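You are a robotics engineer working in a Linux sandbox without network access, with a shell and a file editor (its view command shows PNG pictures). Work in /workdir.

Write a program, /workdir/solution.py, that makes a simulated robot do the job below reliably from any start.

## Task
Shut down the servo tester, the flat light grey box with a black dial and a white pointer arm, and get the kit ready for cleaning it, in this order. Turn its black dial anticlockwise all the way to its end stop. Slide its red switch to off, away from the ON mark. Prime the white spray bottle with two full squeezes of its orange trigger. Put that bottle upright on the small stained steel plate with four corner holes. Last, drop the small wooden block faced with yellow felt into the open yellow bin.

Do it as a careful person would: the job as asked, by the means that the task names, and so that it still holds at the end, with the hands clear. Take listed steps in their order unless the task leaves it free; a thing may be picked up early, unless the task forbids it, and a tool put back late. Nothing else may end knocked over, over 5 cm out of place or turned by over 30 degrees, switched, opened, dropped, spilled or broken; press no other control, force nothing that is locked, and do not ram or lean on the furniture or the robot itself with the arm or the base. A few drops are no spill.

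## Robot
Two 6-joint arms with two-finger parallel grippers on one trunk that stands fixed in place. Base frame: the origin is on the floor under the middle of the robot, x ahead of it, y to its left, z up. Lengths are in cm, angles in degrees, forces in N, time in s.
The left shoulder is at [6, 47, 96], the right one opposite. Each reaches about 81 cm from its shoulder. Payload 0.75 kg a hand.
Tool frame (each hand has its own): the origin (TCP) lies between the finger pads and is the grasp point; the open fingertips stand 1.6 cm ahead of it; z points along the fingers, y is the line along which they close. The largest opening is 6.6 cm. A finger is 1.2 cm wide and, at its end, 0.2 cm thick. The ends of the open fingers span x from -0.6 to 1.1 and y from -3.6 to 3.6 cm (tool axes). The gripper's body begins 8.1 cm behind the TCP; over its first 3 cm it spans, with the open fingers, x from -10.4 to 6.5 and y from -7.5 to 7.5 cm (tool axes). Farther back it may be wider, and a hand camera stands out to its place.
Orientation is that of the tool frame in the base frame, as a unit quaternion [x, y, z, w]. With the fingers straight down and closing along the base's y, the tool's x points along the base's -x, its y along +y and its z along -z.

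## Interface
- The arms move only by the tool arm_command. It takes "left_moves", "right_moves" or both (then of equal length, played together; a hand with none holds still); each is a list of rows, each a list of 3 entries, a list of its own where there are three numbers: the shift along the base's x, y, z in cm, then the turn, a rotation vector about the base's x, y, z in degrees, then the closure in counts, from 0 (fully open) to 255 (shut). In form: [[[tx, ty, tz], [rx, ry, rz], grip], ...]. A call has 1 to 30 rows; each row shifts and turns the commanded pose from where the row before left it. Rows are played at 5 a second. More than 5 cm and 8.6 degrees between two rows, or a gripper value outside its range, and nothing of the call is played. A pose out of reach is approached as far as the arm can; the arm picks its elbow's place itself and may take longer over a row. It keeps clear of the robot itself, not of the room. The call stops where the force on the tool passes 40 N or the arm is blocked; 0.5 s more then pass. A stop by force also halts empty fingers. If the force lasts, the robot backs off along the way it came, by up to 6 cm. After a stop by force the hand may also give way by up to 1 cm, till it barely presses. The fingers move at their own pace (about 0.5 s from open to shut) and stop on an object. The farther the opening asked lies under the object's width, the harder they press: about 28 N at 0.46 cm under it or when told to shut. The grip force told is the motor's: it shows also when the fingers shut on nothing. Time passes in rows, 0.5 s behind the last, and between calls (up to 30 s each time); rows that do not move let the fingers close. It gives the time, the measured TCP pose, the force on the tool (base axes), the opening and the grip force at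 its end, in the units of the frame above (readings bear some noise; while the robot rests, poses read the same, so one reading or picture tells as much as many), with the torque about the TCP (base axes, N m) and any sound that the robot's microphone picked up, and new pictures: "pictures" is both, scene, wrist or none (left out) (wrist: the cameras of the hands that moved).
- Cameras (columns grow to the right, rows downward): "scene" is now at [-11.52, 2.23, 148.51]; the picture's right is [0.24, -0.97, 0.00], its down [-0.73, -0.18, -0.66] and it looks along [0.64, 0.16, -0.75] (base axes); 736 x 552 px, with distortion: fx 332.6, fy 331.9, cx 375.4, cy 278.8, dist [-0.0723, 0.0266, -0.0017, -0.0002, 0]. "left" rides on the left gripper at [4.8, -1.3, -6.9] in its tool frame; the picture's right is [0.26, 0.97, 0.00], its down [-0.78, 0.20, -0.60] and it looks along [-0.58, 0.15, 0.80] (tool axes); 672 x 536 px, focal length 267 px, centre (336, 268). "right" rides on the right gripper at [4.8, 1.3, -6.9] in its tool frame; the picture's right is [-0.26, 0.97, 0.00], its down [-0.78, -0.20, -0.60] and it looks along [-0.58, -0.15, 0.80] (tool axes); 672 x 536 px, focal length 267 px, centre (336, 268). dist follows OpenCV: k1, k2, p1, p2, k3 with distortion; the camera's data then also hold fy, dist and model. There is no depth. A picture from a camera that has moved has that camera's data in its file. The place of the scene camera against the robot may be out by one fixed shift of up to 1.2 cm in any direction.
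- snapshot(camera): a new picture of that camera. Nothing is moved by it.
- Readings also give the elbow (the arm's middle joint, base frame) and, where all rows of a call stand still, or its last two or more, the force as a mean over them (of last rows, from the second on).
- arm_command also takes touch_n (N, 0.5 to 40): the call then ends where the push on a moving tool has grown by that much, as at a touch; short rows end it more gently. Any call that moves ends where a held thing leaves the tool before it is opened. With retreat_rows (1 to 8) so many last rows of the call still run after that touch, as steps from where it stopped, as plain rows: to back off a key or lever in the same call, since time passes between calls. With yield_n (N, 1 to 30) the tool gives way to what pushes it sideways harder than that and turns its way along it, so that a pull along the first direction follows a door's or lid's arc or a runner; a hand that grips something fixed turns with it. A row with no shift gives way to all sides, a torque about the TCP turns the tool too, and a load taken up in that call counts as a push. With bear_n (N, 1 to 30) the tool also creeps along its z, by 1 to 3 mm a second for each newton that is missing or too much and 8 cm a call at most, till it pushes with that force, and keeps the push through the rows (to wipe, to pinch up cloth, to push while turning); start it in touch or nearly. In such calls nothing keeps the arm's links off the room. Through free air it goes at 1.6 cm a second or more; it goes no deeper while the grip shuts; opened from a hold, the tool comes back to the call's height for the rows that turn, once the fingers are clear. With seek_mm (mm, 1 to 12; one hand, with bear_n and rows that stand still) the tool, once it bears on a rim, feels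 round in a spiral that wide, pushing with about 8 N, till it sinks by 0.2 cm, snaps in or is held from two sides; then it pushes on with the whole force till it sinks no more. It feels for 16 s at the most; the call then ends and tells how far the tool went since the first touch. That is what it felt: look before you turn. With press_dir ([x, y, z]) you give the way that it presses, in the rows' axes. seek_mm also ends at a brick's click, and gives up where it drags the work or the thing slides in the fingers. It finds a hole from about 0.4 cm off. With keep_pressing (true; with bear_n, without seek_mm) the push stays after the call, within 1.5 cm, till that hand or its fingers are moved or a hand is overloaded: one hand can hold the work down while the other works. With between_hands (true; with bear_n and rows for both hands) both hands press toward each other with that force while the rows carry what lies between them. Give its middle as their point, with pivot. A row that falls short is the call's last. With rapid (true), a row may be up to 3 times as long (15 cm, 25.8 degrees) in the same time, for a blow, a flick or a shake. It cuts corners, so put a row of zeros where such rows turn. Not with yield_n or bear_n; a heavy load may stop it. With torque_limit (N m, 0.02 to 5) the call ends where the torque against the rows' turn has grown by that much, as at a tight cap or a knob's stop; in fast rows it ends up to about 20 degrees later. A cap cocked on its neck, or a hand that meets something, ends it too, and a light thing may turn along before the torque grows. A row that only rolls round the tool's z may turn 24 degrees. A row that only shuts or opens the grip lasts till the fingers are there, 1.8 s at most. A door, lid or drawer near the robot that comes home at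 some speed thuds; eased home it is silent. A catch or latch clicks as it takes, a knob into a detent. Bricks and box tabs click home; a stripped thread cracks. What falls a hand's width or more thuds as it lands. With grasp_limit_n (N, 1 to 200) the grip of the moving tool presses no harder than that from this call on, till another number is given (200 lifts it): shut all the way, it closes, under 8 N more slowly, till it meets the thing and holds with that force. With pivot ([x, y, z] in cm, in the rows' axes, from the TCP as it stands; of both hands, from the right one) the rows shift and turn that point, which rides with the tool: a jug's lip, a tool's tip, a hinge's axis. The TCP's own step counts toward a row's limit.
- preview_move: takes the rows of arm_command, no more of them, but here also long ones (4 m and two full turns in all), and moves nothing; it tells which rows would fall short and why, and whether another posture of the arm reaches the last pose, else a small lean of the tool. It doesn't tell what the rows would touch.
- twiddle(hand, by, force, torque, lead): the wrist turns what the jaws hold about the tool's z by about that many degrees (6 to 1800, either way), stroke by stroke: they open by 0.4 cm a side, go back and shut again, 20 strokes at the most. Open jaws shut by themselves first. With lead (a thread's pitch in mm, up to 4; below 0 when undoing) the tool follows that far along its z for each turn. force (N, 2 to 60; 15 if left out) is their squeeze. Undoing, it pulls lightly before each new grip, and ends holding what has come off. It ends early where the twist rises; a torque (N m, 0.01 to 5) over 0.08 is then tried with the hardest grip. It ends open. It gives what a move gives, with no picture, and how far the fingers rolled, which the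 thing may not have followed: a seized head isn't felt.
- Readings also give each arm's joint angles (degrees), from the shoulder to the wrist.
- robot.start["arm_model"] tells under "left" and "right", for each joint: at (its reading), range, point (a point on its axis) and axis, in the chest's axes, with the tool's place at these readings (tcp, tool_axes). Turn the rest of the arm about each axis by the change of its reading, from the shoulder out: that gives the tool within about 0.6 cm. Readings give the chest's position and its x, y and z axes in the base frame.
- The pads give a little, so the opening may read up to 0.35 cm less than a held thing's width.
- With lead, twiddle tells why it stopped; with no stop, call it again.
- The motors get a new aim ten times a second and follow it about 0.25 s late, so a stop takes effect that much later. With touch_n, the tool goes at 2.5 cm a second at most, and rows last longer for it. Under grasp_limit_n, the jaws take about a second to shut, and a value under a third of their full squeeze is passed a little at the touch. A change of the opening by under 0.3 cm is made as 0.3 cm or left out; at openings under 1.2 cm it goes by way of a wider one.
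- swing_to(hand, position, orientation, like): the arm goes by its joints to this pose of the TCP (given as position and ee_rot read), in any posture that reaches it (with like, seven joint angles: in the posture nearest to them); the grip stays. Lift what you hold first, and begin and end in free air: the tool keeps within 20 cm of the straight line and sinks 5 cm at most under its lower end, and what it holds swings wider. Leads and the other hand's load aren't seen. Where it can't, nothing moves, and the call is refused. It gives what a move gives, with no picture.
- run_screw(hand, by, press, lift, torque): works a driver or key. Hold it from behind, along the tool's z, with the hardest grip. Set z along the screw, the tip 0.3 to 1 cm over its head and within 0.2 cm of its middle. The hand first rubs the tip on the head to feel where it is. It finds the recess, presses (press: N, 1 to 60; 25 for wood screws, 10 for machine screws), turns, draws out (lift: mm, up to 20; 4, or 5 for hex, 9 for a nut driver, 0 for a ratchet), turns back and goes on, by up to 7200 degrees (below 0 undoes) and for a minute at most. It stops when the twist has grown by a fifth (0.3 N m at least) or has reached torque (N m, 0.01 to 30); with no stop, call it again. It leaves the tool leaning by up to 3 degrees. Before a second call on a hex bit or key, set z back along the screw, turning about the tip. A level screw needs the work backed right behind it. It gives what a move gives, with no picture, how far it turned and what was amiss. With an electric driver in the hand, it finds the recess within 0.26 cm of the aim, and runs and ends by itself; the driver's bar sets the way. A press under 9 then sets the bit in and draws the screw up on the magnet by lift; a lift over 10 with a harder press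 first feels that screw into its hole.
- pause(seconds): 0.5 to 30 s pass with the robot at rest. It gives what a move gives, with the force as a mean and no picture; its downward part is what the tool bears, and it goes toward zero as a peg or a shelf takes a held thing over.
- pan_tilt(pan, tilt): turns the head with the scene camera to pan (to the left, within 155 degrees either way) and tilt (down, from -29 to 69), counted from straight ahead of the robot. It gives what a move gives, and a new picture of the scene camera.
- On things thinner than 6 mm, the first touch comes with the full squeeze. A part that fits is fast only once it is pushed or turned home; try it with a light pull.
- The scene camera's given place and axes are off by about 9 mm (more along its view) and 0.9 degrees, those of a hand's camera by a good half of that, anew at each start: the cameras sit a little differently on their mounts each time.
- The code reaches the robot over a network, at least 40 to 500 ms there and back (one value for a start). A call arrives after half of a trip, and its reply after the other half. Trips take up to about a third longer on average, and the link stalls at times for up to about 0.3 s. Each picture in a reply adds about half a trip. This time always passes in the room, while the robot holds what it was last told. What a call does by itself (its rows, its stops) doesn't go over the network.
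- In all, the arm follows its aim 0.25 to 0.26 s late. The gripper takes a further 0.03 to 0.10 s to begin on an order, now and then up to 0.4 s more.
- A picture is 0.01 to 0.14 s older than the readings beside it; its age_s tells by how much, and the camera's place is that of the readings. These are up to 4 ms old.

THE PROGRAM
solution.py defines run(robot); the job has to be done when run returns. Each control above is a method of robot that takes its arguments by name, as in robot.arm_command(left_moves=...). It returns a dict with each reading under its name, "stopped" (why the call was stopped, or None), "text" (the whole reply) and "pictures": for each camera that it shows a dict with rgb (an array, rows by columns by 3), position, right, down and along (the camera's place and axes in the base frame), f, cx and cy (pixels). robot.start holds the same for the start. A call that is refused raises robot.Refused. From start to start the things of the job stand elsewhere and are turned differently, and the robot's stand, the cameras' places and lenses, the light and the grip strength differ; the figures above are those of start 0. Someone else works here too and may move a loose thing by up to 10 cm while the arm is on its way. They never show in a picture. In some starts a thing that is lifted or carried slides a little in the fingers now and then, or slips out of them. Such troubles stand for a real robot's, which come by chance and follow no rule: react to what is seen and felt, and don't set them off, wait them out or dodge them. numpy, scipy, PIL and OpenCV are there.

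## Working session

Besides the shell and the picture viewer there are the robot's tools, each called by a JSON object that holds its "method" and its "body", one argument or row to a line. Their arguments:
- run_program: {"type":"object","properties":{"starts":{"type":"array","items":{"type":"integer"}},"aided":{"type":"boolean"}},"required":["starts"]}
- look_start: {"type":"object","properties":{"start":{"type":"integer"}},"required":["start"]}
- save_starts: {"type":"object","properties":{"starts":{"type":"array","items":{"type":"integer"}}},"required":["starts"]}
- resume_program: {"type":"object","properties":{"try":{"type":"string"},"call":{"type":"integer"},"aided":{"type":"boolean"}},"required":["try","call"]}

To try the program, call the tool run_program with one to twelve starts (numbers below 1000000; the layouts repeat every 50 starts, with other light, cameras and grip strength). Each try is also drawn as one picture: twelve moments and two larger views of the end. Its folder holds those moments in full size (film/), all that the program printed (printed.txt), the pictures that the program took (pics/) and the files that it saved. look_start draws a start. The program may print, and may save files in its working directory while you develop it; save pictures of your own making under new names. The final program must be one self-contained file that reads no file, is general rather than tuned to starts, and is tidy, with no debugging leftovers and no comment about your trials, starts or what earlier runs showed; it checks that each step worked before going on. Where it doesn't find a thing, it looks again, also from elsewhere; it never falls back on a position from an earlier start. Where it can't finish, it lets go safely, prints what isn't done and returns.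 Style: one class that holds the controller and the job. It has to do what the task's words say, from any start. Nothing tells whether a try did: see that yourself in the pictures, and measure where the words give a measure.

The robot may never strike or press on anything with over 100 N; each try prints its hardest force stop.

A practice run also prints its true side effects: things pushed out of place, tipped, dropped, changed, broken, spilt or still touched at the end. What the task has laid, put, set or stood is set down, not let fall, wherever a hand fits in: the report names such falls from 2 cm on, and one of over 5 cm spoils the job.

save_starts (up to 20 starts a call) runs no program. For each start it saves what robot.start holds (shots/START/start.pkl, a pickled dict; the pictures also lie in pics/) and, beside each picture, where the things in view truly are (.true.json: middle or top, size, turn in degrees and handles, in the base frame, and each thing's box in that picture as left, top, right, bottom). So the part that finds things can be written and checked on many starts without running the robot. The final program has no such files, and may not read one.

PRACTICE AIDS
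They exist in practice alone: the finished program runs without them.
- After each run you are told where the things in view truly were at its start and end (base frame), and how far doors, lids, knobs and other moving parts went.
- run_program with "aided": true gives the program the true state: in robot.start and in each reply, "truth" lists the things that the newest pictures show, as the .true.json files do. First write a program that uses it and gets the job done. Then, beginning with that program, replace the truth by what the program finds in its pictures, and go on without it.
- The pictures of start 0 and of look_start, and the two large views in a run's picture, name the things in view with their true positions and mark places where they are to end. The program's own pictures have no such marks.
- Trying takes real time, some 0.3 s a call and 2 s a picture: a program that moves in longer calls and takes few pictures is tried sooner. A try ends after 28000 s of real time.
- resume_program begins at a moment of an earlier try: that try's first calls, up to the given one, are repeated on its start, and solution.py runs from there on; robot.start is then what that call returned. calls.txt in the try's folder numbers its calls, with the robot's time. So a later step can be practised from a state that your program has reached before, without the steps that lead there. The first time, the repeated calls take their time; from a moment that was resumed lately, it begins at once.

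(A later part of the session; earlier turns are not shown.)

{"method": "resume_program", "body": {
  "try": "016_start5",
  "call": 75,
  "aided": true
}}

```text
start 5: the program ran to its end; ended at 110 s after 11 calls; force stops 4, the hardest at 40 N; side effects: spray is still touched; picture: runs/018_start5/film.png
truly, at the start (base frame, cm): servo dial middle [62.4, -26.1, 94.3], turned to 80.0 degrees (shut 0.0, open 120.0); servo tester switch middle [60.6, -22.6, 93.8], slid to 1.0 (shut 0.0, open 1.0); flux remover bottle trigger middle [62.6, -17.5, 108.0], turned to -0.0 degrees (shut 0.0, open 20.0); flux remover bottle middle [62.2, -14.4, 101.2], turned 97.0 degrees; steel plate middle [67.0, 12.0, 90.2], turned -90.0 degrees; felt block middle [56.6, 1.4, 91.8], turned 55.0 degrees; parts bin middle [64.1, 32.5, 92.6], turned -56.0 degrees; sanding block middle [59.0, 56.0, 91.5], turned -85.0 degrees; vice screw bar middle [43.6, 77.0, 94.6], turned to 0.0 degrees (shut 0.0, open 200.0); vice jaw middle [51.1, 77.0, 97.0], slid to 0.0 (shut 0.0, open 8.0); wire brush middle [56.5, -82.0, 92.0], turned -88.0 degrees
truly, at the end (base frame, cm): servo dial middle [62.3, -26.2, 94.3], turned to 0.0 degrees (shut 0.0, open 120.0); flux remover bottle trigger middle [71.2, -9.5, 108.3], turned to -0.0 degrees (shut 0.0, open 20.0); flux remover bottle middle [69.3, -7.3, 101.4], turned 119.0 degrees; steel plate middle [67.0, 12.0, 90.2], turned -90.0 degrees; felt block middle [56.6, 1.4, 91.8], turned 55.0 degrees; parts bin middle [64.1, 32.5, 92.6], turned -56.0 degrees; sweep key middle [59.4, -29.4, 93.4], slid to -0.0 (shut 0.0, open 0.2); servo tester middle [62.9, -30.1, 92.7], turned -89.0 degrees; servo horn middle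 [63.2, -33.8, 95.8], turned to -60.0 degrees (shut -70.0, open 70.0); screwdriver middle [82.3, -29.8, 91.0], turned -145.0 degrees; drive gear middle [80.5, 20.0, 90.7], turned -90.0 degrees; controller tray middle [99.4, -14.2, 94.9], turned -90.0 degrees; power lead middle [104.2, -13.9, 101.8]; power lead middle [105.5, -10.3, 97.9]; vice screw bar middle [43.6, 77.0, 94.6], turned to 0.0 degrees (shut 0.0, open 200.0); fuse tester middle [81.0, -41.0, 91.6], turned -90.0 degrees
truly, parts that move: servo dial turns from 0 (shut) to 120 (open) degrees: 80 at the start, 0 to 80 on the way, 0 at the end; servo tester switch slides from 0 (shut) to 10 (open) mm: 10 at the start, 10 to 10 on the way, 10 at the end; flux remover bottle trigger turns from 0 (shut) to 20 (open) degrees: -0 at the start, -0 to -0 on the way, -0 at the end; vice screw bar turns from 0 (shut) to 200 (open) degrees: 0 at the start, 0 to 0 on the way, 0 at the end; vice jaw slides from 0 (shut) to 80 (open) mm: 0 at the start, 0 to 0 on the way, 0 at the end; sweep key slides from 0 (shut) to 2 (open) mm: -0 at the start, -0 to -0 on the way, -0 at the end; servo horn turns from -70 (shut) to 70 (open) degrees: -60 at the start, -60 to -60 on the way, -60 at the end; test key slides from 0 (shut) to 2 (open) mm: -0 at the start, -0 to -0 on the way, -0 at the end
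up  [64.7, -9.86, 106.36] [-5.5, -2.9, -12.6] 65.3
back stopped in row 3 (ri [64.27, -10.23, 105.08] [-18.0, -15.6, -2.0] 68.1
out 0.5  [69.81, -5.3, 105.22] [-7.9, -10.3, 4.1] 15.5
back  [59.89, -14.04, 106.69] [17.9, 16.9, -8.0] 85.3
out 1.0  [68.47, -6.54, 108.7] [-21.7, -23.2, -6.6] 31.1
back stopped in row 3 (ri [68.19, -6.85, 105.12] [-23.3, -21.8, -3.3] 39.1
out 1.5  [69.52, -5.7, 105.19] [-8.4, -11.3, 1.2] 15.3
back  [60.1, -14.22, 107.14] [18.7, 16.2, -7.3] 82.6
out 2.5  [68.67, -6.27, 108.65] [-8.9, -12.0, -1.7] 15.6
back stopped in row 3 (ri [68.63, -6.52, 105.02] [-23.2, -23.2, -3.4] 28.7
out 4.0  [69.14, -6.1, 105.07] [-8.9, -12.4, 0.9] 16.2
```

```bash
cd /workdir && wc -l src/*.py && cat src/a_base.py
```

```text
  437 src/a_base.py
  100 src/b_arm.py
  447 src/c_job.py
  283 src/d_steps.py
 1267 total
"""Shut down the servo tester and get the cleaning kit ready.

Things are found by fitting the outlines of simple solid models to the pictures: first in the
scene picture, then more finely, again and again, with the camera of the hand that works on them.
Lengths are in cm, angles in degrees, poses are 4 x 4 matrices in the base frame.
"""
from itertools import islice, pairwise, product
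from types import SimpleNamespace as Record

import cv2
import numpy as np
from numpy.linalg import inv, norm
from scipy.spatial import ConvexHull
from scipy.spatial.transform import Rotation

# ---------------------------------------------------------------- poses


def shift(x, y=0.0, z=0.0):
    pose = np.eye(4)
    pose[:3, 3] = x if np.ndim(x) else (x, y, z)
    return pose


def turn(axis, degrees):
    """Pose (or a stack of poses) turned about an axis."""
    i, j = {'x': (1, 2), 'y': (2, 0), 'z': (0, 1)}[axis]
    c, s = np.cos(np.radians(degrees)), np.sin(np.radians(degrees))
    pose = np.tile(np.eye(4), np.shape(degrees) + (1, 1))
    pose[..., i, i], pose[..., i, j], pose[..., j, i], pose[..., j, j] = c, -s, s, c
    return pose


def twist(six):
    """Pose (or a stack of poses) from a shift and a rotation vector."""
    six = np.asarray(six, float)
    pose = np.tile(np.eye(4), six.shape[:-1] + (1, 1))
    pose[..., :3, :3] = Rotation.from_rotvec(np.radians(six[..., 3:])).as_matrix()
    pose[..., :3, 3] = six[..., :3]
    return pose


def step_between(a, b):
    """Shift and rotation vector, in base axes, that lead from pose a to pose b."""
    spin = Rotation.from_matrix(b[:3, :3] @ a[:3, :3].T).as_rotvec(degrees=True)
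    return b[:3, 3] - a[:3, 3], spin


def between(a, b, share):
    """The pose (or poses) at that share of the straight way from a to b."""
    pose = twist(np.multiply.outer(share, np.concatenate(step_between(a, b))))
    pose[..., :3, :3] = pose[..., :3, :3] @ a[:3, :3]
    pose[..., :3, 3] += a[:3, 3]
    return pose


def straight(poses, pace):
    """Poses along straight lines through the given ones, at most pace cm or twice as many degrees apart."""
    path = [poses[0]]
    for a, b in pairwise(poses):
        move, spin = step_between(a, b)
        count = int(max(norm(move), norm(spin) / 2) / pace) + 1
        path.extend(between(a, b, np.arange(1, count + 1) / count))


def apply(pose, points):
    return np.asarray(points) @ np.swapaxes(pose[..., :3, :3], -1, -2) + pose[..., None, :3, 3]


def bearing(vector):
    return np.degrees(np.arctan2(vector[..., 1], vector[..., 0]))


def wrap(degrees, period=360):
    return (degrees + period / 2) % period - period / 2


def tilt_of(pose):
    return np.degrees(np.arccos(np.clip(pose[2, 2], -1, 1)))


def tool_pose(position, heading, lean):
    """Fingers closing level, pointing down and raised by lean toward the heading."""
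    return shift(position) @ turn('z', heading) @ turn('y', 180 - lean)


# ---------------------------------------------------------------- models

BENCH_Z = 90.0

# How a material differs from what lies round it, as weights on log red, green and blue.
# Any other material shows by contrast of whatever kind.
CONTRAST = {'black': (-0.6, -0.6, -0.6), 'panel': (-6, 0, 6.5), 'red': (1.6, -1.6, 0),
            'orange': (1.6, 0, -1.6), 'yellow': (0, 2, -2.3), 'wood': (2, -0.5, -2.5)}

# Each material's colour against the bench's (brightness, red over green, green over blue), with its spread.
COLOUR_AXES = np.array([[1 / 3, 1, 0], [1 / 3, -1, 1], [1 / 3, 0, -1]], np.float32)
COLOURS = {'bench': ((-0.1, 0, 0), (0.3, 0.04, 0.05)),
           'panel': ((0.05, -0.06, -0.06), (0.2, 0.04, 0.04)),
           'black': ((-1.2, -0.03, -0.08), (0.5, 0.1, 0.1)),
           'red': ((-0.65, 0.65, -0.1), (0.4, 0.25, 0.15)),
           'white': ((-0.2, -0.04, -0.03), (0.25, 0.04, 0.05)),
           'orange': ((-0.75, 0.4, 0.7), (0.45, 0.15, 0.3)),
           'steel': ((-0.32, -0.05, -0.08), (0.15, 0.04, 0.04)),
           'wood': ((-0.55, 0.19, 0.17), (0.25, 0.06, 0.08)),
           'felt': ((-0.8, 0.03, 0.32), (0.3, 0.06, 0.13)),
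           'yellow': ((-0.8, 0.17, 1.05), (0.4, 0.1, 0.35))}


def solid(points, material):
    hull = ConvexHull(np.asarray(points, float))
    return Record(points=hull.points[hull.vertices], material=material, area=hull.area,
                  planes=np.unique(hull.equations.round(5), axis=0))


def slab(x, y, z, material, radius=0.0):
    """Box over the given ranges, its upright edges rounded by radius."""
    angles = np.radians(np.arange(11.25, 360, 22.5))
    ring = [[np.where(v > 0, high - radius, low + radius) + 1.02 * radius * v
             for v, (low, high) in ((np.cos(a), x), (np.sin(a), y))] for a in angles]
    return solid([(*point, level) for point in ring for level in z], material)


def lathe(x, y, rings, material, power=2.0):
    """Upright round body; a ring is (z, radius) or (z, half length, half width)."""
    angles = np.radians(np.arange(0, 360, 15))
    c, s = (np.sign(v) * abs(v) ** (2 / power) for v in (np.cos(angles), np.sin(angles)))
    return solid(np.vstack([np.c_[x + r[1] * c, y + r[-1] * s, np.full(len(c), r[0])]
                            for r in rings]), material)


def prism(profile, half_width, material):
    return solid([(x, y, z) for x, z in profile for y in (-half_width, half_width)], material)


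DIAL = np.array([-0.6, 3.9, 4.65])
SWITCH_ON = np.array([-2.4, 7.4, 4.32])
SWITCH_TRAVEL = 1.0


def tester_model(slid=0.0):
    x, y, z = SWITCH_ON - (slid, 0, 0)
    knob = [(DIAL[2] + 0.55 * np.sin(a), 1.2 * np.cos(a))
            for a in np.radians([-70, -40, -15, 15, 40, 70])]
    return [slab((-5, 5), (-8.5, 8.5), (0, 3.05), 'black', 0.3),
            slab((-4.95, 4.95), (-8.45, 8.45), (3, 3.2), 'panel', 0.3),
            slab((-4.58, -2.64), (-6.84, -0.77), (3.1, 3.33), 'black', 0.08),
            lathe(-3.5, 0.78, [(3.1, 0.88), (3.54, 0.88)], 'black'),
            slab((-4.18, -1.62), (6.68, 8.33), (3.1, 3.31), 'black', 0.15),
            slab((-1.13, 0.74), (-5.68, -1.02), (3.1, 5.3), 'black'),
            lathe(*DIAL[:2], [(3.1, 0.52), (DIAL[2], 0.52)], 'black'),
            lathe(*DIAL[:2], knob, 'black'),
            slab((x - 0.57, x + 0.57), (y - 0.75, y + 0.75), (3.2, z), 'red', 0.15)]


def bottle_model():
    """Origin under the neck, x toward the nozzle."""
    body = [(0, 3.8, 2.25), (0.5, 4.19, 2.6), (7.7, 4.19, 2.6), (8.9, 3.89, 2.45), (13.67, 1.49, 1.44)]
    return [lathe(0, 0, body, 'white', 2.3),
            lathe(0, 0, [(12, 1.39), (16.44, 1.39)], 'white'),
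            prism([(-4.06, 18.46), (-3.66, 18.36), (-1.9, 19.2), (-2.5, 22.5), (-3.2, 21.5)], 1.1, 'white'),
            prism([(-1.9, 19.2), (1, 19.3), (4.49, 20.3), (4.49, 22.2), (4.2, 22.5), (-2.4, 22.5)],
                  1.1, 'white'),
            lathe(0, 0, [(18.15, 1.0), (19.5, 1.0)], 'orange'),
            lathe(0, 0, [(16.44, 1.55), (18.25, 1.55)], 'orange'),
            slab((4.4, 5.94), (-0.63, 0.63), (20.69, 22.27), 'orange'),
            prism([(3.39, 20.3), (3.92, 20.3), (4.64, 17.83), (4.09, 17.83)], 0.59, 'orange'),
            prism([(3.91, 15.72), (4.32, 15.72), (4.64, 17.83), (4.09, 17.83)], 0.59, 'orange')]


def plate_model():
    holes = [lathe(x, y, [(0.3, 0.38), (0.51, 0.38)], 'black') for x in (-5.9, 5.9) for y in (-3.5, 3.5)]
    return [slab((-7.35, 7.35), (-4.85, 4.85), (0, 0.5), 'steel', 1.2)] + holes


def block_model():
    top = np.vstack([slab((-3.5, 3.5), (-2.25, 2.25), (2.2, 3.4), 'wood', 0.35).points,
                     slab((-3.2, 3.2), (-1.95, 1.95), (3.6, 3.7), 'wood', 0.2).points])
    return [slab((-3.42, 3.42), (-2.12, 2.12), (0, 2.2), 'felt', 0.1), solid(top, 'wood')]


def bin_model():
    return [solid(np.vstack([slab((-5.5, 5.5), (-3.4, 3.4), (0, 1), 'yellow', 1).points,
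                             slab((-5.6, 5.6), (-3.6, 3.6), (4, 5.2), 'yellow', 1).points]), 'yellow')]


def finger_model(gap):
    """Both fingers in the tool frame; their roots only hide things."""
    sections = ((1.6, (-0.2, 0.77), (0.01, 0.16)), (-3.8, (-2.1, 1.83), (0.52, 2.58)))
    blades = [solid([(x, side * (gap / 2 + y), z) for z, xs, ys in sections for x in xs for y in ys],
                    'finger') for side in (-1, 1)]
    roots = [slab((-2.2, 2), sorted(side * (gap / 2 + y) for y in (0.4, 4.2)), (-8, -3.3), None)
             for side in (-1, 1)]
    return blades + roots


# ---------------------------------------------------------------- pictures


def view_of(picture):
    pose = shift(np.array(picture['position'], float))
    axes = np.array([picture['right'], picture['down'], picture['along']]).T
    pose[:3, :3] = Rotation.from_matrix(axes).as_matrix()
    smooth = cv2.GaussianBlur(picture['rgb'].astype(np.float32), (0, 0), 0.7)
    hidden = np.ones(smooth.shape[:2], np.uint8)
    hidden[4:-4, 4:-4] = 0
    return Record(log=np.log(smooth + 15), hidden=hidden, pose=pose,
                  focus=np.array([picture['f'], picture.get('fy', picture['f'])]),
                  centre=np.array([picture['cx'], picture['cy']]),
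                  dist=np.array(picture.get('dist', np.zeros(5)), float))


def project(view, points):
    """Pixels of points that are given in the camera's frame."""
    depth = np.maximum(points[..., 2], 0.5)
    x, y = points[..., 0] / depth, points[..., 1] / depth
    if view.dist.any():
        k1, k2, p1, p2, k3 = view.dist
        r = np.minimum(x * x + y * y, 3)
        x, y = x * k + 2 * p1 * x * y + p2 * (r + 2 * x * x), y * k + p1 * (r + 2 * y * y) + 2 * p2 * x * y
    return np.stack([x, y], -1) * view.focus + view.centre


def sample(image, pixels):
    grid = np.atleast_2d(pixels[..., 0]).astype(np.float32), np.atleast_2d(pixels[..., 1]).astype(np.float32)
    values = cv2.remap(image, *grid, cv2.INTER_LINEAR, borderMode=cv2.BORDER_REPLICATE)
    return values.reshape(pixels.shape[:-1] + image.shape[2:])


def hide(view, parts, placed, rim):
    """Mark what the parts cover as not to be used; placed is their pose in the camera's frame."""
    for part in parts:
        hull = cv2.convexHull(project(view, apply(placed, part.points)).astype(np.int32))
        cv2.fillConvexPoly(view.hidden, hull, 1)
        cv2.polylines(view.hidden, [hull], True, 1, 2 * rim)


def first_hit(parts, eye, targets):
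    """Number of the part that the ray from the eye through each target meets first, or -1."""
    depth = np.full((len(parts) + 1, len(targets)), 1e9)
    for i, part in enumerate(parts):
        slope = (targets - eye) @ part.planes[:, :3].T
        meet = -(part.planes[:, :3] @ eye + part.planes[:, 3]) / np.where(abs(slope) < 1e-9, 1e-9, slope)
        near, far = np.where(slope < 0, meet, 0).max(1), np.where(slope >= 0, meet, np.inf).min(1)
        depth[i + 1] = np.where(near < far, near, np.inf)
    return depth.argmin(0) - 1


def outline(parts, view, placed, count):
    """Points on the model's visible edges, their outward directions in the picture and their contrasts."""
    edges = [np.zeros((1, 9))]
    for i, part in enumerate(parts):
        corners = apply(placed, part.points)
        if part.material and corners[:, 2].min() > 0.6:
            pixels = project(view, corners)
            a = cv2.convexHull(pixels.astype(np.float32), returnPoints=False).ravel()
            b = np.roll(a, -1)
            edges.append(np.c_[part.points[a], part.points[b], pixels[b] - pixels[a], np.full(len(a), i)])
    edges = np.vstack(edges)
    size = np.array(view.hidden.shape[::-1])
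    lengths = norm(edges[:, 6:8], axis=1) + 1e-9
    ends = np.cumsum(lengths)
    along = np.arange(0.5, ends[-1], 1.5)
    k = np.searchsorted(ends, along)
    share = ((ends[k] - along) / lengths[k])[:, None]
    points = edges[k, :3] * share + edges[k, 3:6] * (1 - share)
    chosen = np.flatnonzero((abs(project(view, apply(placed, points)) - size / 2) < size / 2).all(1))
    chosen = chosen[::len(chosen) // count + 1]
    k, points = k[chosen], points[chosen]
    normals = edges[k][:, [7, 6]] * [1, -1] / lengths[k, None]
    owner = edges[k, 8].astype(int)
    pixel = (np.c_[normals, np.zeros(len(k))] * apply(placed, points)[:, 2:] / view.focus[0]) @ placed[:3, :3]
    eye = inv(placed)[:3, 3]
    inside, outside = first_hit(parts, eye, points - 0.5 * pixel), first_hit(parts, eye, points + pixel)
    materials = np.array([part.material or '' for part in parts] + [''])
    keep = (inside == owner) & (outside < owner) & (materials[outside] != materials[owner])
    weights = np.array([CONTRAST.get(part.material, (0, 0, 0)) for part in parts], np.float32)
    return points[keep], normals[keep], weights[owner[keep]]


def edge_strength(step, weights):
    """How well the steps in log colour, inside minus outside, suit the contrasts: -1 to 1."""
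    plain = 0.6 * abs(step).sum(-1) + 3 * abs(step[..., 0] - step[..., 2])
    return np.tanh(1.5 * np.where(weights.any(-1), (step * weights).sum(-1), plain))


def find_edges(view, pixels, normals, weights, reach):
    """Distance to the likeliest edge along each normal, and its strength."""
    offsets = np.arange(-reach - 2, reach + 3.0)
    profile = sample(view.log, pixels[:, None] + offsets[:, None] * normals[:, None])
    response = edge_strength(0.1 * (profile[:, :-2] - profile[:, 2:]), weights[:, None])
    before, peak, after, offsets = response[:, :-2], response[:, 1:-1], response[:, 2:], offsets[2:-2]
    strength = np.where((peak >= before) & (peak > after), np.tanh(10 * peak.clip(0)), 0)
    best = np.arange(len(pixels)), (strength * np.exp(-(offsets / reach) ** 2)).argmax(1)
    bend = np.minimum((before - 2 * peak + after)[best], -1e-7)
    return offsets[best[1]] + np.clip(0.5 * (before - after)[best] / bend, -0.5, 0.5), strength[best]


def refine(parts, view, place, cov, state, reaches):
    """Pull the model's outline onto the picture's edges, against a prior of zero mean."""
    prior, nudges = inv(cov), 0.01 * np.eye(len(cov))
    for reach in reaches:
        points, normals, weights = outline(parts, view, place(state), 500)
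        pixels = project(view, apply(place(state), points))
        seen = sample(view.hidden, pixels) == 0 if len(points) else np.zeros(0, bool)
        if seen.sum() < 15:
            return Record(state=state, cov=cov, score=0.0, seen=0.0)
        points, normals, weights, pixels = points[seen], normals[seen], weights[seen], pixels[seen]
        miss, strength = find_edges(view, pixels, normals, weights, reach)
        slope = ((project(view, apply(place(state + nudges), points)) - pixels) * normals).sum(-1).T / 0.01
        change = np.zeros(len(cov))
        for scale in np.geomspace(reach, max(reach / 4, 0.7), 4):
            weight = 0.1 * strength ** 2 / (1 + ((miss - slope @ change) / scale) ** 2) ** 2
            information = slope.T @ (slope * weight[:, None]) + prior
            change = np.linalg.solve(information, slope.T @ (weight * miss) - prior @ state)
        state = state + change
    score = np.mean(strength * np.exp(-((miss - slope @ change) / 1.5) ** 2))
    return Record(state=state, cov=inv(information), score=score, seen=seen.mean())


def locate(parts, view, place, cov, rng, effort=8):
    """Fit the model to the picture.

    place maps states, expected to have zero mean and covariance cov, to poses in the camera's frame.
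    Random states are tried in ever narrower swarms, and the best are refined.
    """
    size, root = len(cov), np.linalg.cholesky(cov)
    points, normals, weights = outline(parts, view, place(np.zeros(size)), 160)
    if len(points) < 10:
        return Record(state=np.zeros(size), cov=cov, score=0.0, seen=0.0)
    states = np.zeros((effort, size))
    for scale in (1, 0.4, 0.15):
        swarm = states[:, None] + scale * rng.standard_normal((effort, 160, size)) @ root.T
        pixels = project(view, apply(place(swarm.reshape(-1, size)), points))
        blur = np.clip(0.25 * np.median(pixels[:160].std(0)), 1.5, 8)
        step = sample(view.log, pixels - blur * normals) - sample(view.log, pixels + blur * normals)
        merit = np.where(sample(view.hidden, pixels), 0.25, edge_strength(step, weights))
        merit = merit.mean(1).reshape(effort, -1)
        states = swarm[np.arange(effort), merit.argmax(1)]
    best = states[np.argsort(-merit.max(1))[:(effort + 2) // 3]]
    reaches = (6, 4, 3, 2, 2) if effort > 1 else (4, 3, 2)
    return max((refine(parts, view, place, cov, state, reaches) for state in best), key=lambda fit: fit.score)


def bench_grid(step):
    return np.array([(x, y, BENCH_Z) for x in np.arange(18, 85, step) for y in np.arange(-62, 62, step)])


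def likeness(view):
    """For each material, a picture of how much each pixel looks like it: 0 to 1."""
    grid = bench_grid(2)
    pixels = project(view, apply(inv(view.pose), grid[(abs(grid[:, :2] - (57, 0)) < (12, 45)).all(1)]))
    tones = sample(view.log, pixels[sample(view.hidden, pixels) == 0])
    bench = np.median(tones[tones.sum(1) >= np.median(tones.sum(1))], axis=0)
    colour = (view.log - bench) @ COLOUR_AXES
    return {name: np.where(view.hidden, 0.1, np.exp(-0.5 * (((colour - mean) / spread) ** 2).sum(-1)))
            .astype(np.float32) for name, (mean, spread) in COLOURS.items()}


def colour_merit(parts, view, maps, pose, shifts, rng):
    """How well the picture's colours suit the model at pose, moved by each of the shifts."""
    points = np.vstack([rng.dirichlet(np.full(len(part.points), 4 / len(part.points)), 60) @ part.points
                        for part in parts])
    owner = np.repeat(np.arange(len(parts)), 60)
    seen = first_hit(parts, (inv(pose) @ view.pose)[:3, 3], points) == owner
    materials = np.array([part.material for part in parts])[owner]
    areas = np.array([part.area for part in parts])[owner]
    merits, weights = [], []
    for material in np.unique(materials[seen]):
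        group = seen & (materials == material)
        chosen = apply(pose, rng.choice(points[group], 24, p=areas[group] / areas[group].sum()))
        pixels = project(view, apply(inv(view.pose), chosen + shifts[:, None]))
        merits.append(sample(maps[material], pixels).mean(1))
        weights.append(areas[group].sum() ** 0.3)
    return np.exp(np.average(np.log(np.array(merits) + 0.05), axis=0, weights=weights))


def settle_on(parts, view, maps, pose, rng, effort):
    """Fit the model near pose, sliding and turning it on the level, and judge it by edges and colours."""
    def moved(state):
        spin = twist(state @ np.eye(6)[[0, 1, 5]])
        return shift(pose[:3, 3]) @ spin @ shift(-pose[:3, 3]) @ pose

    fit = locate(parts, view, lambda state: inv(view.pose) @ moved(state), np.diag([1.2, 1.2, 14]) ** 2,
                 rng, effort)
    fit.pose = moved(fit.state)
    colour = colour_merit(parts, view, maps, fit.pose, np.zeros((1, 3)), rng)[0]
    fit.merit = fit.score * colour * min(1, fit.seen / 0.5)
    return fit


def search(parts, view, maps, rest, rng):
    """The best fit of the model anywhere on the bench; rest is how it lies there."""
    shifts = bench_grid(1.5) - (50, 0, BENCH_Z)
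    poses = [shift(50, 0, BENCH_Z) @ turn('z', yaw) @ rest for yaw in range(0, 360, 20)]
    merits = np.array([colour_merit(parts, view, maps, pose, shifts, rng) for pose in poses])
    fits, worst = [], 0.5 * merits.max()
    while len(fits) < 30 and merits.max() > worst:
        i, j = np.unravel_index(merits.argmax(), merits.shape)
        fits.append(settle_on(parts, view, maps, shift(shifts[j]) @ poses[i], rng, 1))
        near = norm(shifts - shifts[j], axis=1) < 3
        merits[:, near] *= 0.97
        merits[np.ix_(np.arange(i - 1, i + 2) % len(poses), near)] = 0
    fits.sort(key=lambda fit: -fit.merit)
    return max((settle_on(parts, view, maps, fit.pose, rng, 4) for fit in fits[:3]), key=lambda fit: fit.merit)


def dial_mark(view, placed):
    """Bearing of the dial's white mark on the tester, or None if it doesn't show."""
    angles, offsets = np.arange(-180, 180, 1.5), np.linspace(-0.24, 0.24, 13)
    stripes = np.array([(r, side, 0) for side in (-0.19, 0, 0.19) for r in np.linspace(0.05, 0.85, 9)])
    marks = np.array([apply(turn('z', angle), stripes) for angle in angles]).reshape(-1, 3)
    centres = np.array([(x, y, 0.55) for x, y in product(offsets, offsets)]) + DIAL
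    pixels = project(view, apply(placed, centres[:, None] + marks))
    tone = sample(view.log, pixels).mean(-1).reshape(len(centres), len(angles), 3, -1)
    ridge = (tone[:, :, 1] - np.maximum(tone[:, :, 0], tone[:, :, 2])).mean(-1).max(0)
    return angles[ridge.argmax()] if ridge.max() > 0.25 else None


def switch_travel(view, placed, rng):
    """How far the red switch stands from ON, or None if it doesn't show."""
    knob = tester_model(SWITCH_TRAVEL / 2)[-1:]
    fit = locate(knob, view, lambda state: placed @ twist(-state * np.eye(6)[0]), np.array([[0.25]]), rng, 2)
    return SWITCH_TRAVEL / 2 + fit.state[0] if fit.score * fit.seen > 0.2 else None


def bin_filled(view, placed):
    """Whether much of the bin's inside shows another colour than its yellow."""
    inside = [(x, y, 3) for x in np.linspace(-4, 4, 17) for y in np.linspace(-2, 2, 9)]
    rim = [(x, y, 4.8) for x in np.linspace(-4.5, 4.5, 19) for y in (-3.2, 3.2)]
    yellow = []
    for points in (inside, rim):
        pixels = project(view, apply(placed, points))
        yellow.append((sample(view.log, pixels) @ COLOUR_AXES[:, 2])[sample(view.hidden, pixels) == 0])
    return min(map(len, yellow)) > 10 and np.mean(yellow[0] < 0.55 * np.median(yellow[1])) > 0.3
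```

```bash
cd /workdir && cat src/b_arm.py
```

```text
# ---------------------------------------------------------------- arms

JOINT_LOW = np.array([-175, -104, 16, -175, -105, -175])
JOINT_HIGH = np.array([175, 70, 178, 175, 126, 175])
UPPER_ARM, FOREARM, HAND = np.array([6, 0, 30]), 30, 20
OPEN_GAP = 6.6


def shoulder(hand):
    return np.array([6, -47 * hand.side, 96])


def links(hand, joints):
    """Poses of the elbow and of the tool. Like the functions below, it also takes stacks."""
    swing, lift, bend, roll, pitch, spin = np.moveaxis(joints, -1, 0)
    s = hand.side
    elbow = shift(shoulder(hand)) @ turn('z', s * swing) @ turn('y', lift) @ shift(UPPER_ARM)
    wrist = elbow @ turn('y', bend - 90) @ shift(FOREARM) @ turn('x', s * roll) @ turn('y', pitch)
    return elbow, wrist @ turn('x', s * spin) @ shift(HAND) @ turn('y', 90)


def solve(hand, pose, flip):
    """Joint angles for a tool pose, with the wrist pitched to the side that flip (1 or -1) gives.

    A pose out of reach gives the stretched arm.
    """
    wrist = pose[..., :3, 3] - HAND * pose[..., :3, 2] - shoulder(hand)
    span, upper = norm(wrist, axis=-1), norm(UPPER_ARM)
    rise = np.degrees(np.arcsin(wrist[..., 2] / span))
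    above, below = (np.degrees(np.arccos(np.clip((a * a + span * span - b * b) / (2 * a * span), -1, 1)))
                    for a, b in ((upper, FOREARM), (FOREARM, upper)))
    lift = bearing(UPPER_ARM[::2]) - rise - above
    m = turn('y', rise - below) @ turn('z', -bearing(wrist)) @ pose @ turn('y', -90)
    pitch = flip * np.degrees(np.arccos(np.clip(m[..., 0, 0], -1, 1)))
    roll, spin = bearing(flip * m[..., [2, 1], 0] * [-1, 1]), bearing(flip * m[..., 0, [2, 1]])
    s = hand.side
    return np.stack([s * bearing(wrist), lift, 90 - rise + below - lift, s * roll, pitch, s * spin], -1)


def wrist_radius(joints):
    lift, slope = np.radians(joints[..., 1]), np.radians(joints[..., 1] + joints[..., 2])
    return UPPER_ARM[0] * np.cos(lift) + UPPER_ARM[2] * np.sin(lift) + FOREARM * np.sin(slope)


def joint_room(joints):
    """Degrees that are left to the nearest end of a joint, or to the stretched elbow."""
    return np.minimum(joints - JOINT_LOW, JOINT_HIGH - joints).min(-1)


def strain(joints):
    """How near the posture is to the end of a joint or of the reach, or to a singularity: 1 is too near."""
    return np.max([(30 - joint_room(joints)) / 23, (80 - joints[..., 2]) / 37, (30 - abs(joints[..., 4])) / 22,
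                   (20 - wrist_radius(joints)) / 12], axis=0).clip(0)


def smooth(postures):
    """Whether the joints can follow this path, with no leap and none at its end."""
    return abs(np.diff(postures, axis=0)).max() < 40 and joint_room(postures[1:]).min() > 1


def friction_band(joints):
    """How far each joint trails its command while it moves."""
    return np.array([0.17, 0.45 + 0.014 * wrist_radius(joints), 0.42, 0.12, 0.2, 0.15])


def sag(joints):
    """How far each joint's command lies off it to bear the arm's weight."""
    return np.array([0, -0.032 * (wrist_radius(joints) - 7), -0.4, 0, 0, 0])


# Balls (x, y, z, radius) in the tool frame that cover the gripper and, last, its open fingers.
GRIPPER_BALLS = np.array(
    [(x, y, -9.3, 1.9) for x in (-1.1, 1.1) for y in (-5.9, -3, 0, 3, 5.9)]
    + [(4.6, 0, -8.6, 2.3), (-5, 0, -11, 2.8), (-8, 0, -11, 2.8), (0, 0, -14, 4), (0, 0, -19, 4.2)]
    + [(0, side * y, z, r) for side in (-1, 1) for y, z, r in ((5, -5.5, 2.3), (4.4, -2.2, 1.6), (3.5, 0.7, 1))])
FINGER_BALLS = 6


def arm_balls(hand, joints):
    """Balls that cover forearm, gripper and fingers, in this order."""
    elbow, tool = links(hand, joints)
    forearm = np.linspace(elbow[..., :3, 3], tool[..., :3, 3] - HAND * tool[..., :3, 2], 6, endpoint=False, axis=-2)
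    centres = np.concatenate([forearm, apply(tool, GRIPPER_BALLS[:, :3])], axis=-2)
    return np.insert(centres, 3, np.r_[np.full(6, 4), GRIPPER_BALLS[:, 3]], axis=-1)


def distance(balls, things):
    """Least distance between the balls (of each set, if they are stacked) and the things that are known."""
    least = np.full(balls.shape[:-1], np.inf)
    for thing in things:
        if thing.pose is not None:
            local = apply(inv(thing.pose), balls[..., :3])
            for part in thing.parts:
                least = np.minimum(least, (local @ part.planes[:, :3].T + part.planes[:, 3]).max(-1))
    return (least - balls[..., 3]).min(-1)


def height(balls):
    """Least height of the balls above the bench."""
    return (balls[..., 2] - balls[..., 3]).min(-1) - BENCH_Z
```

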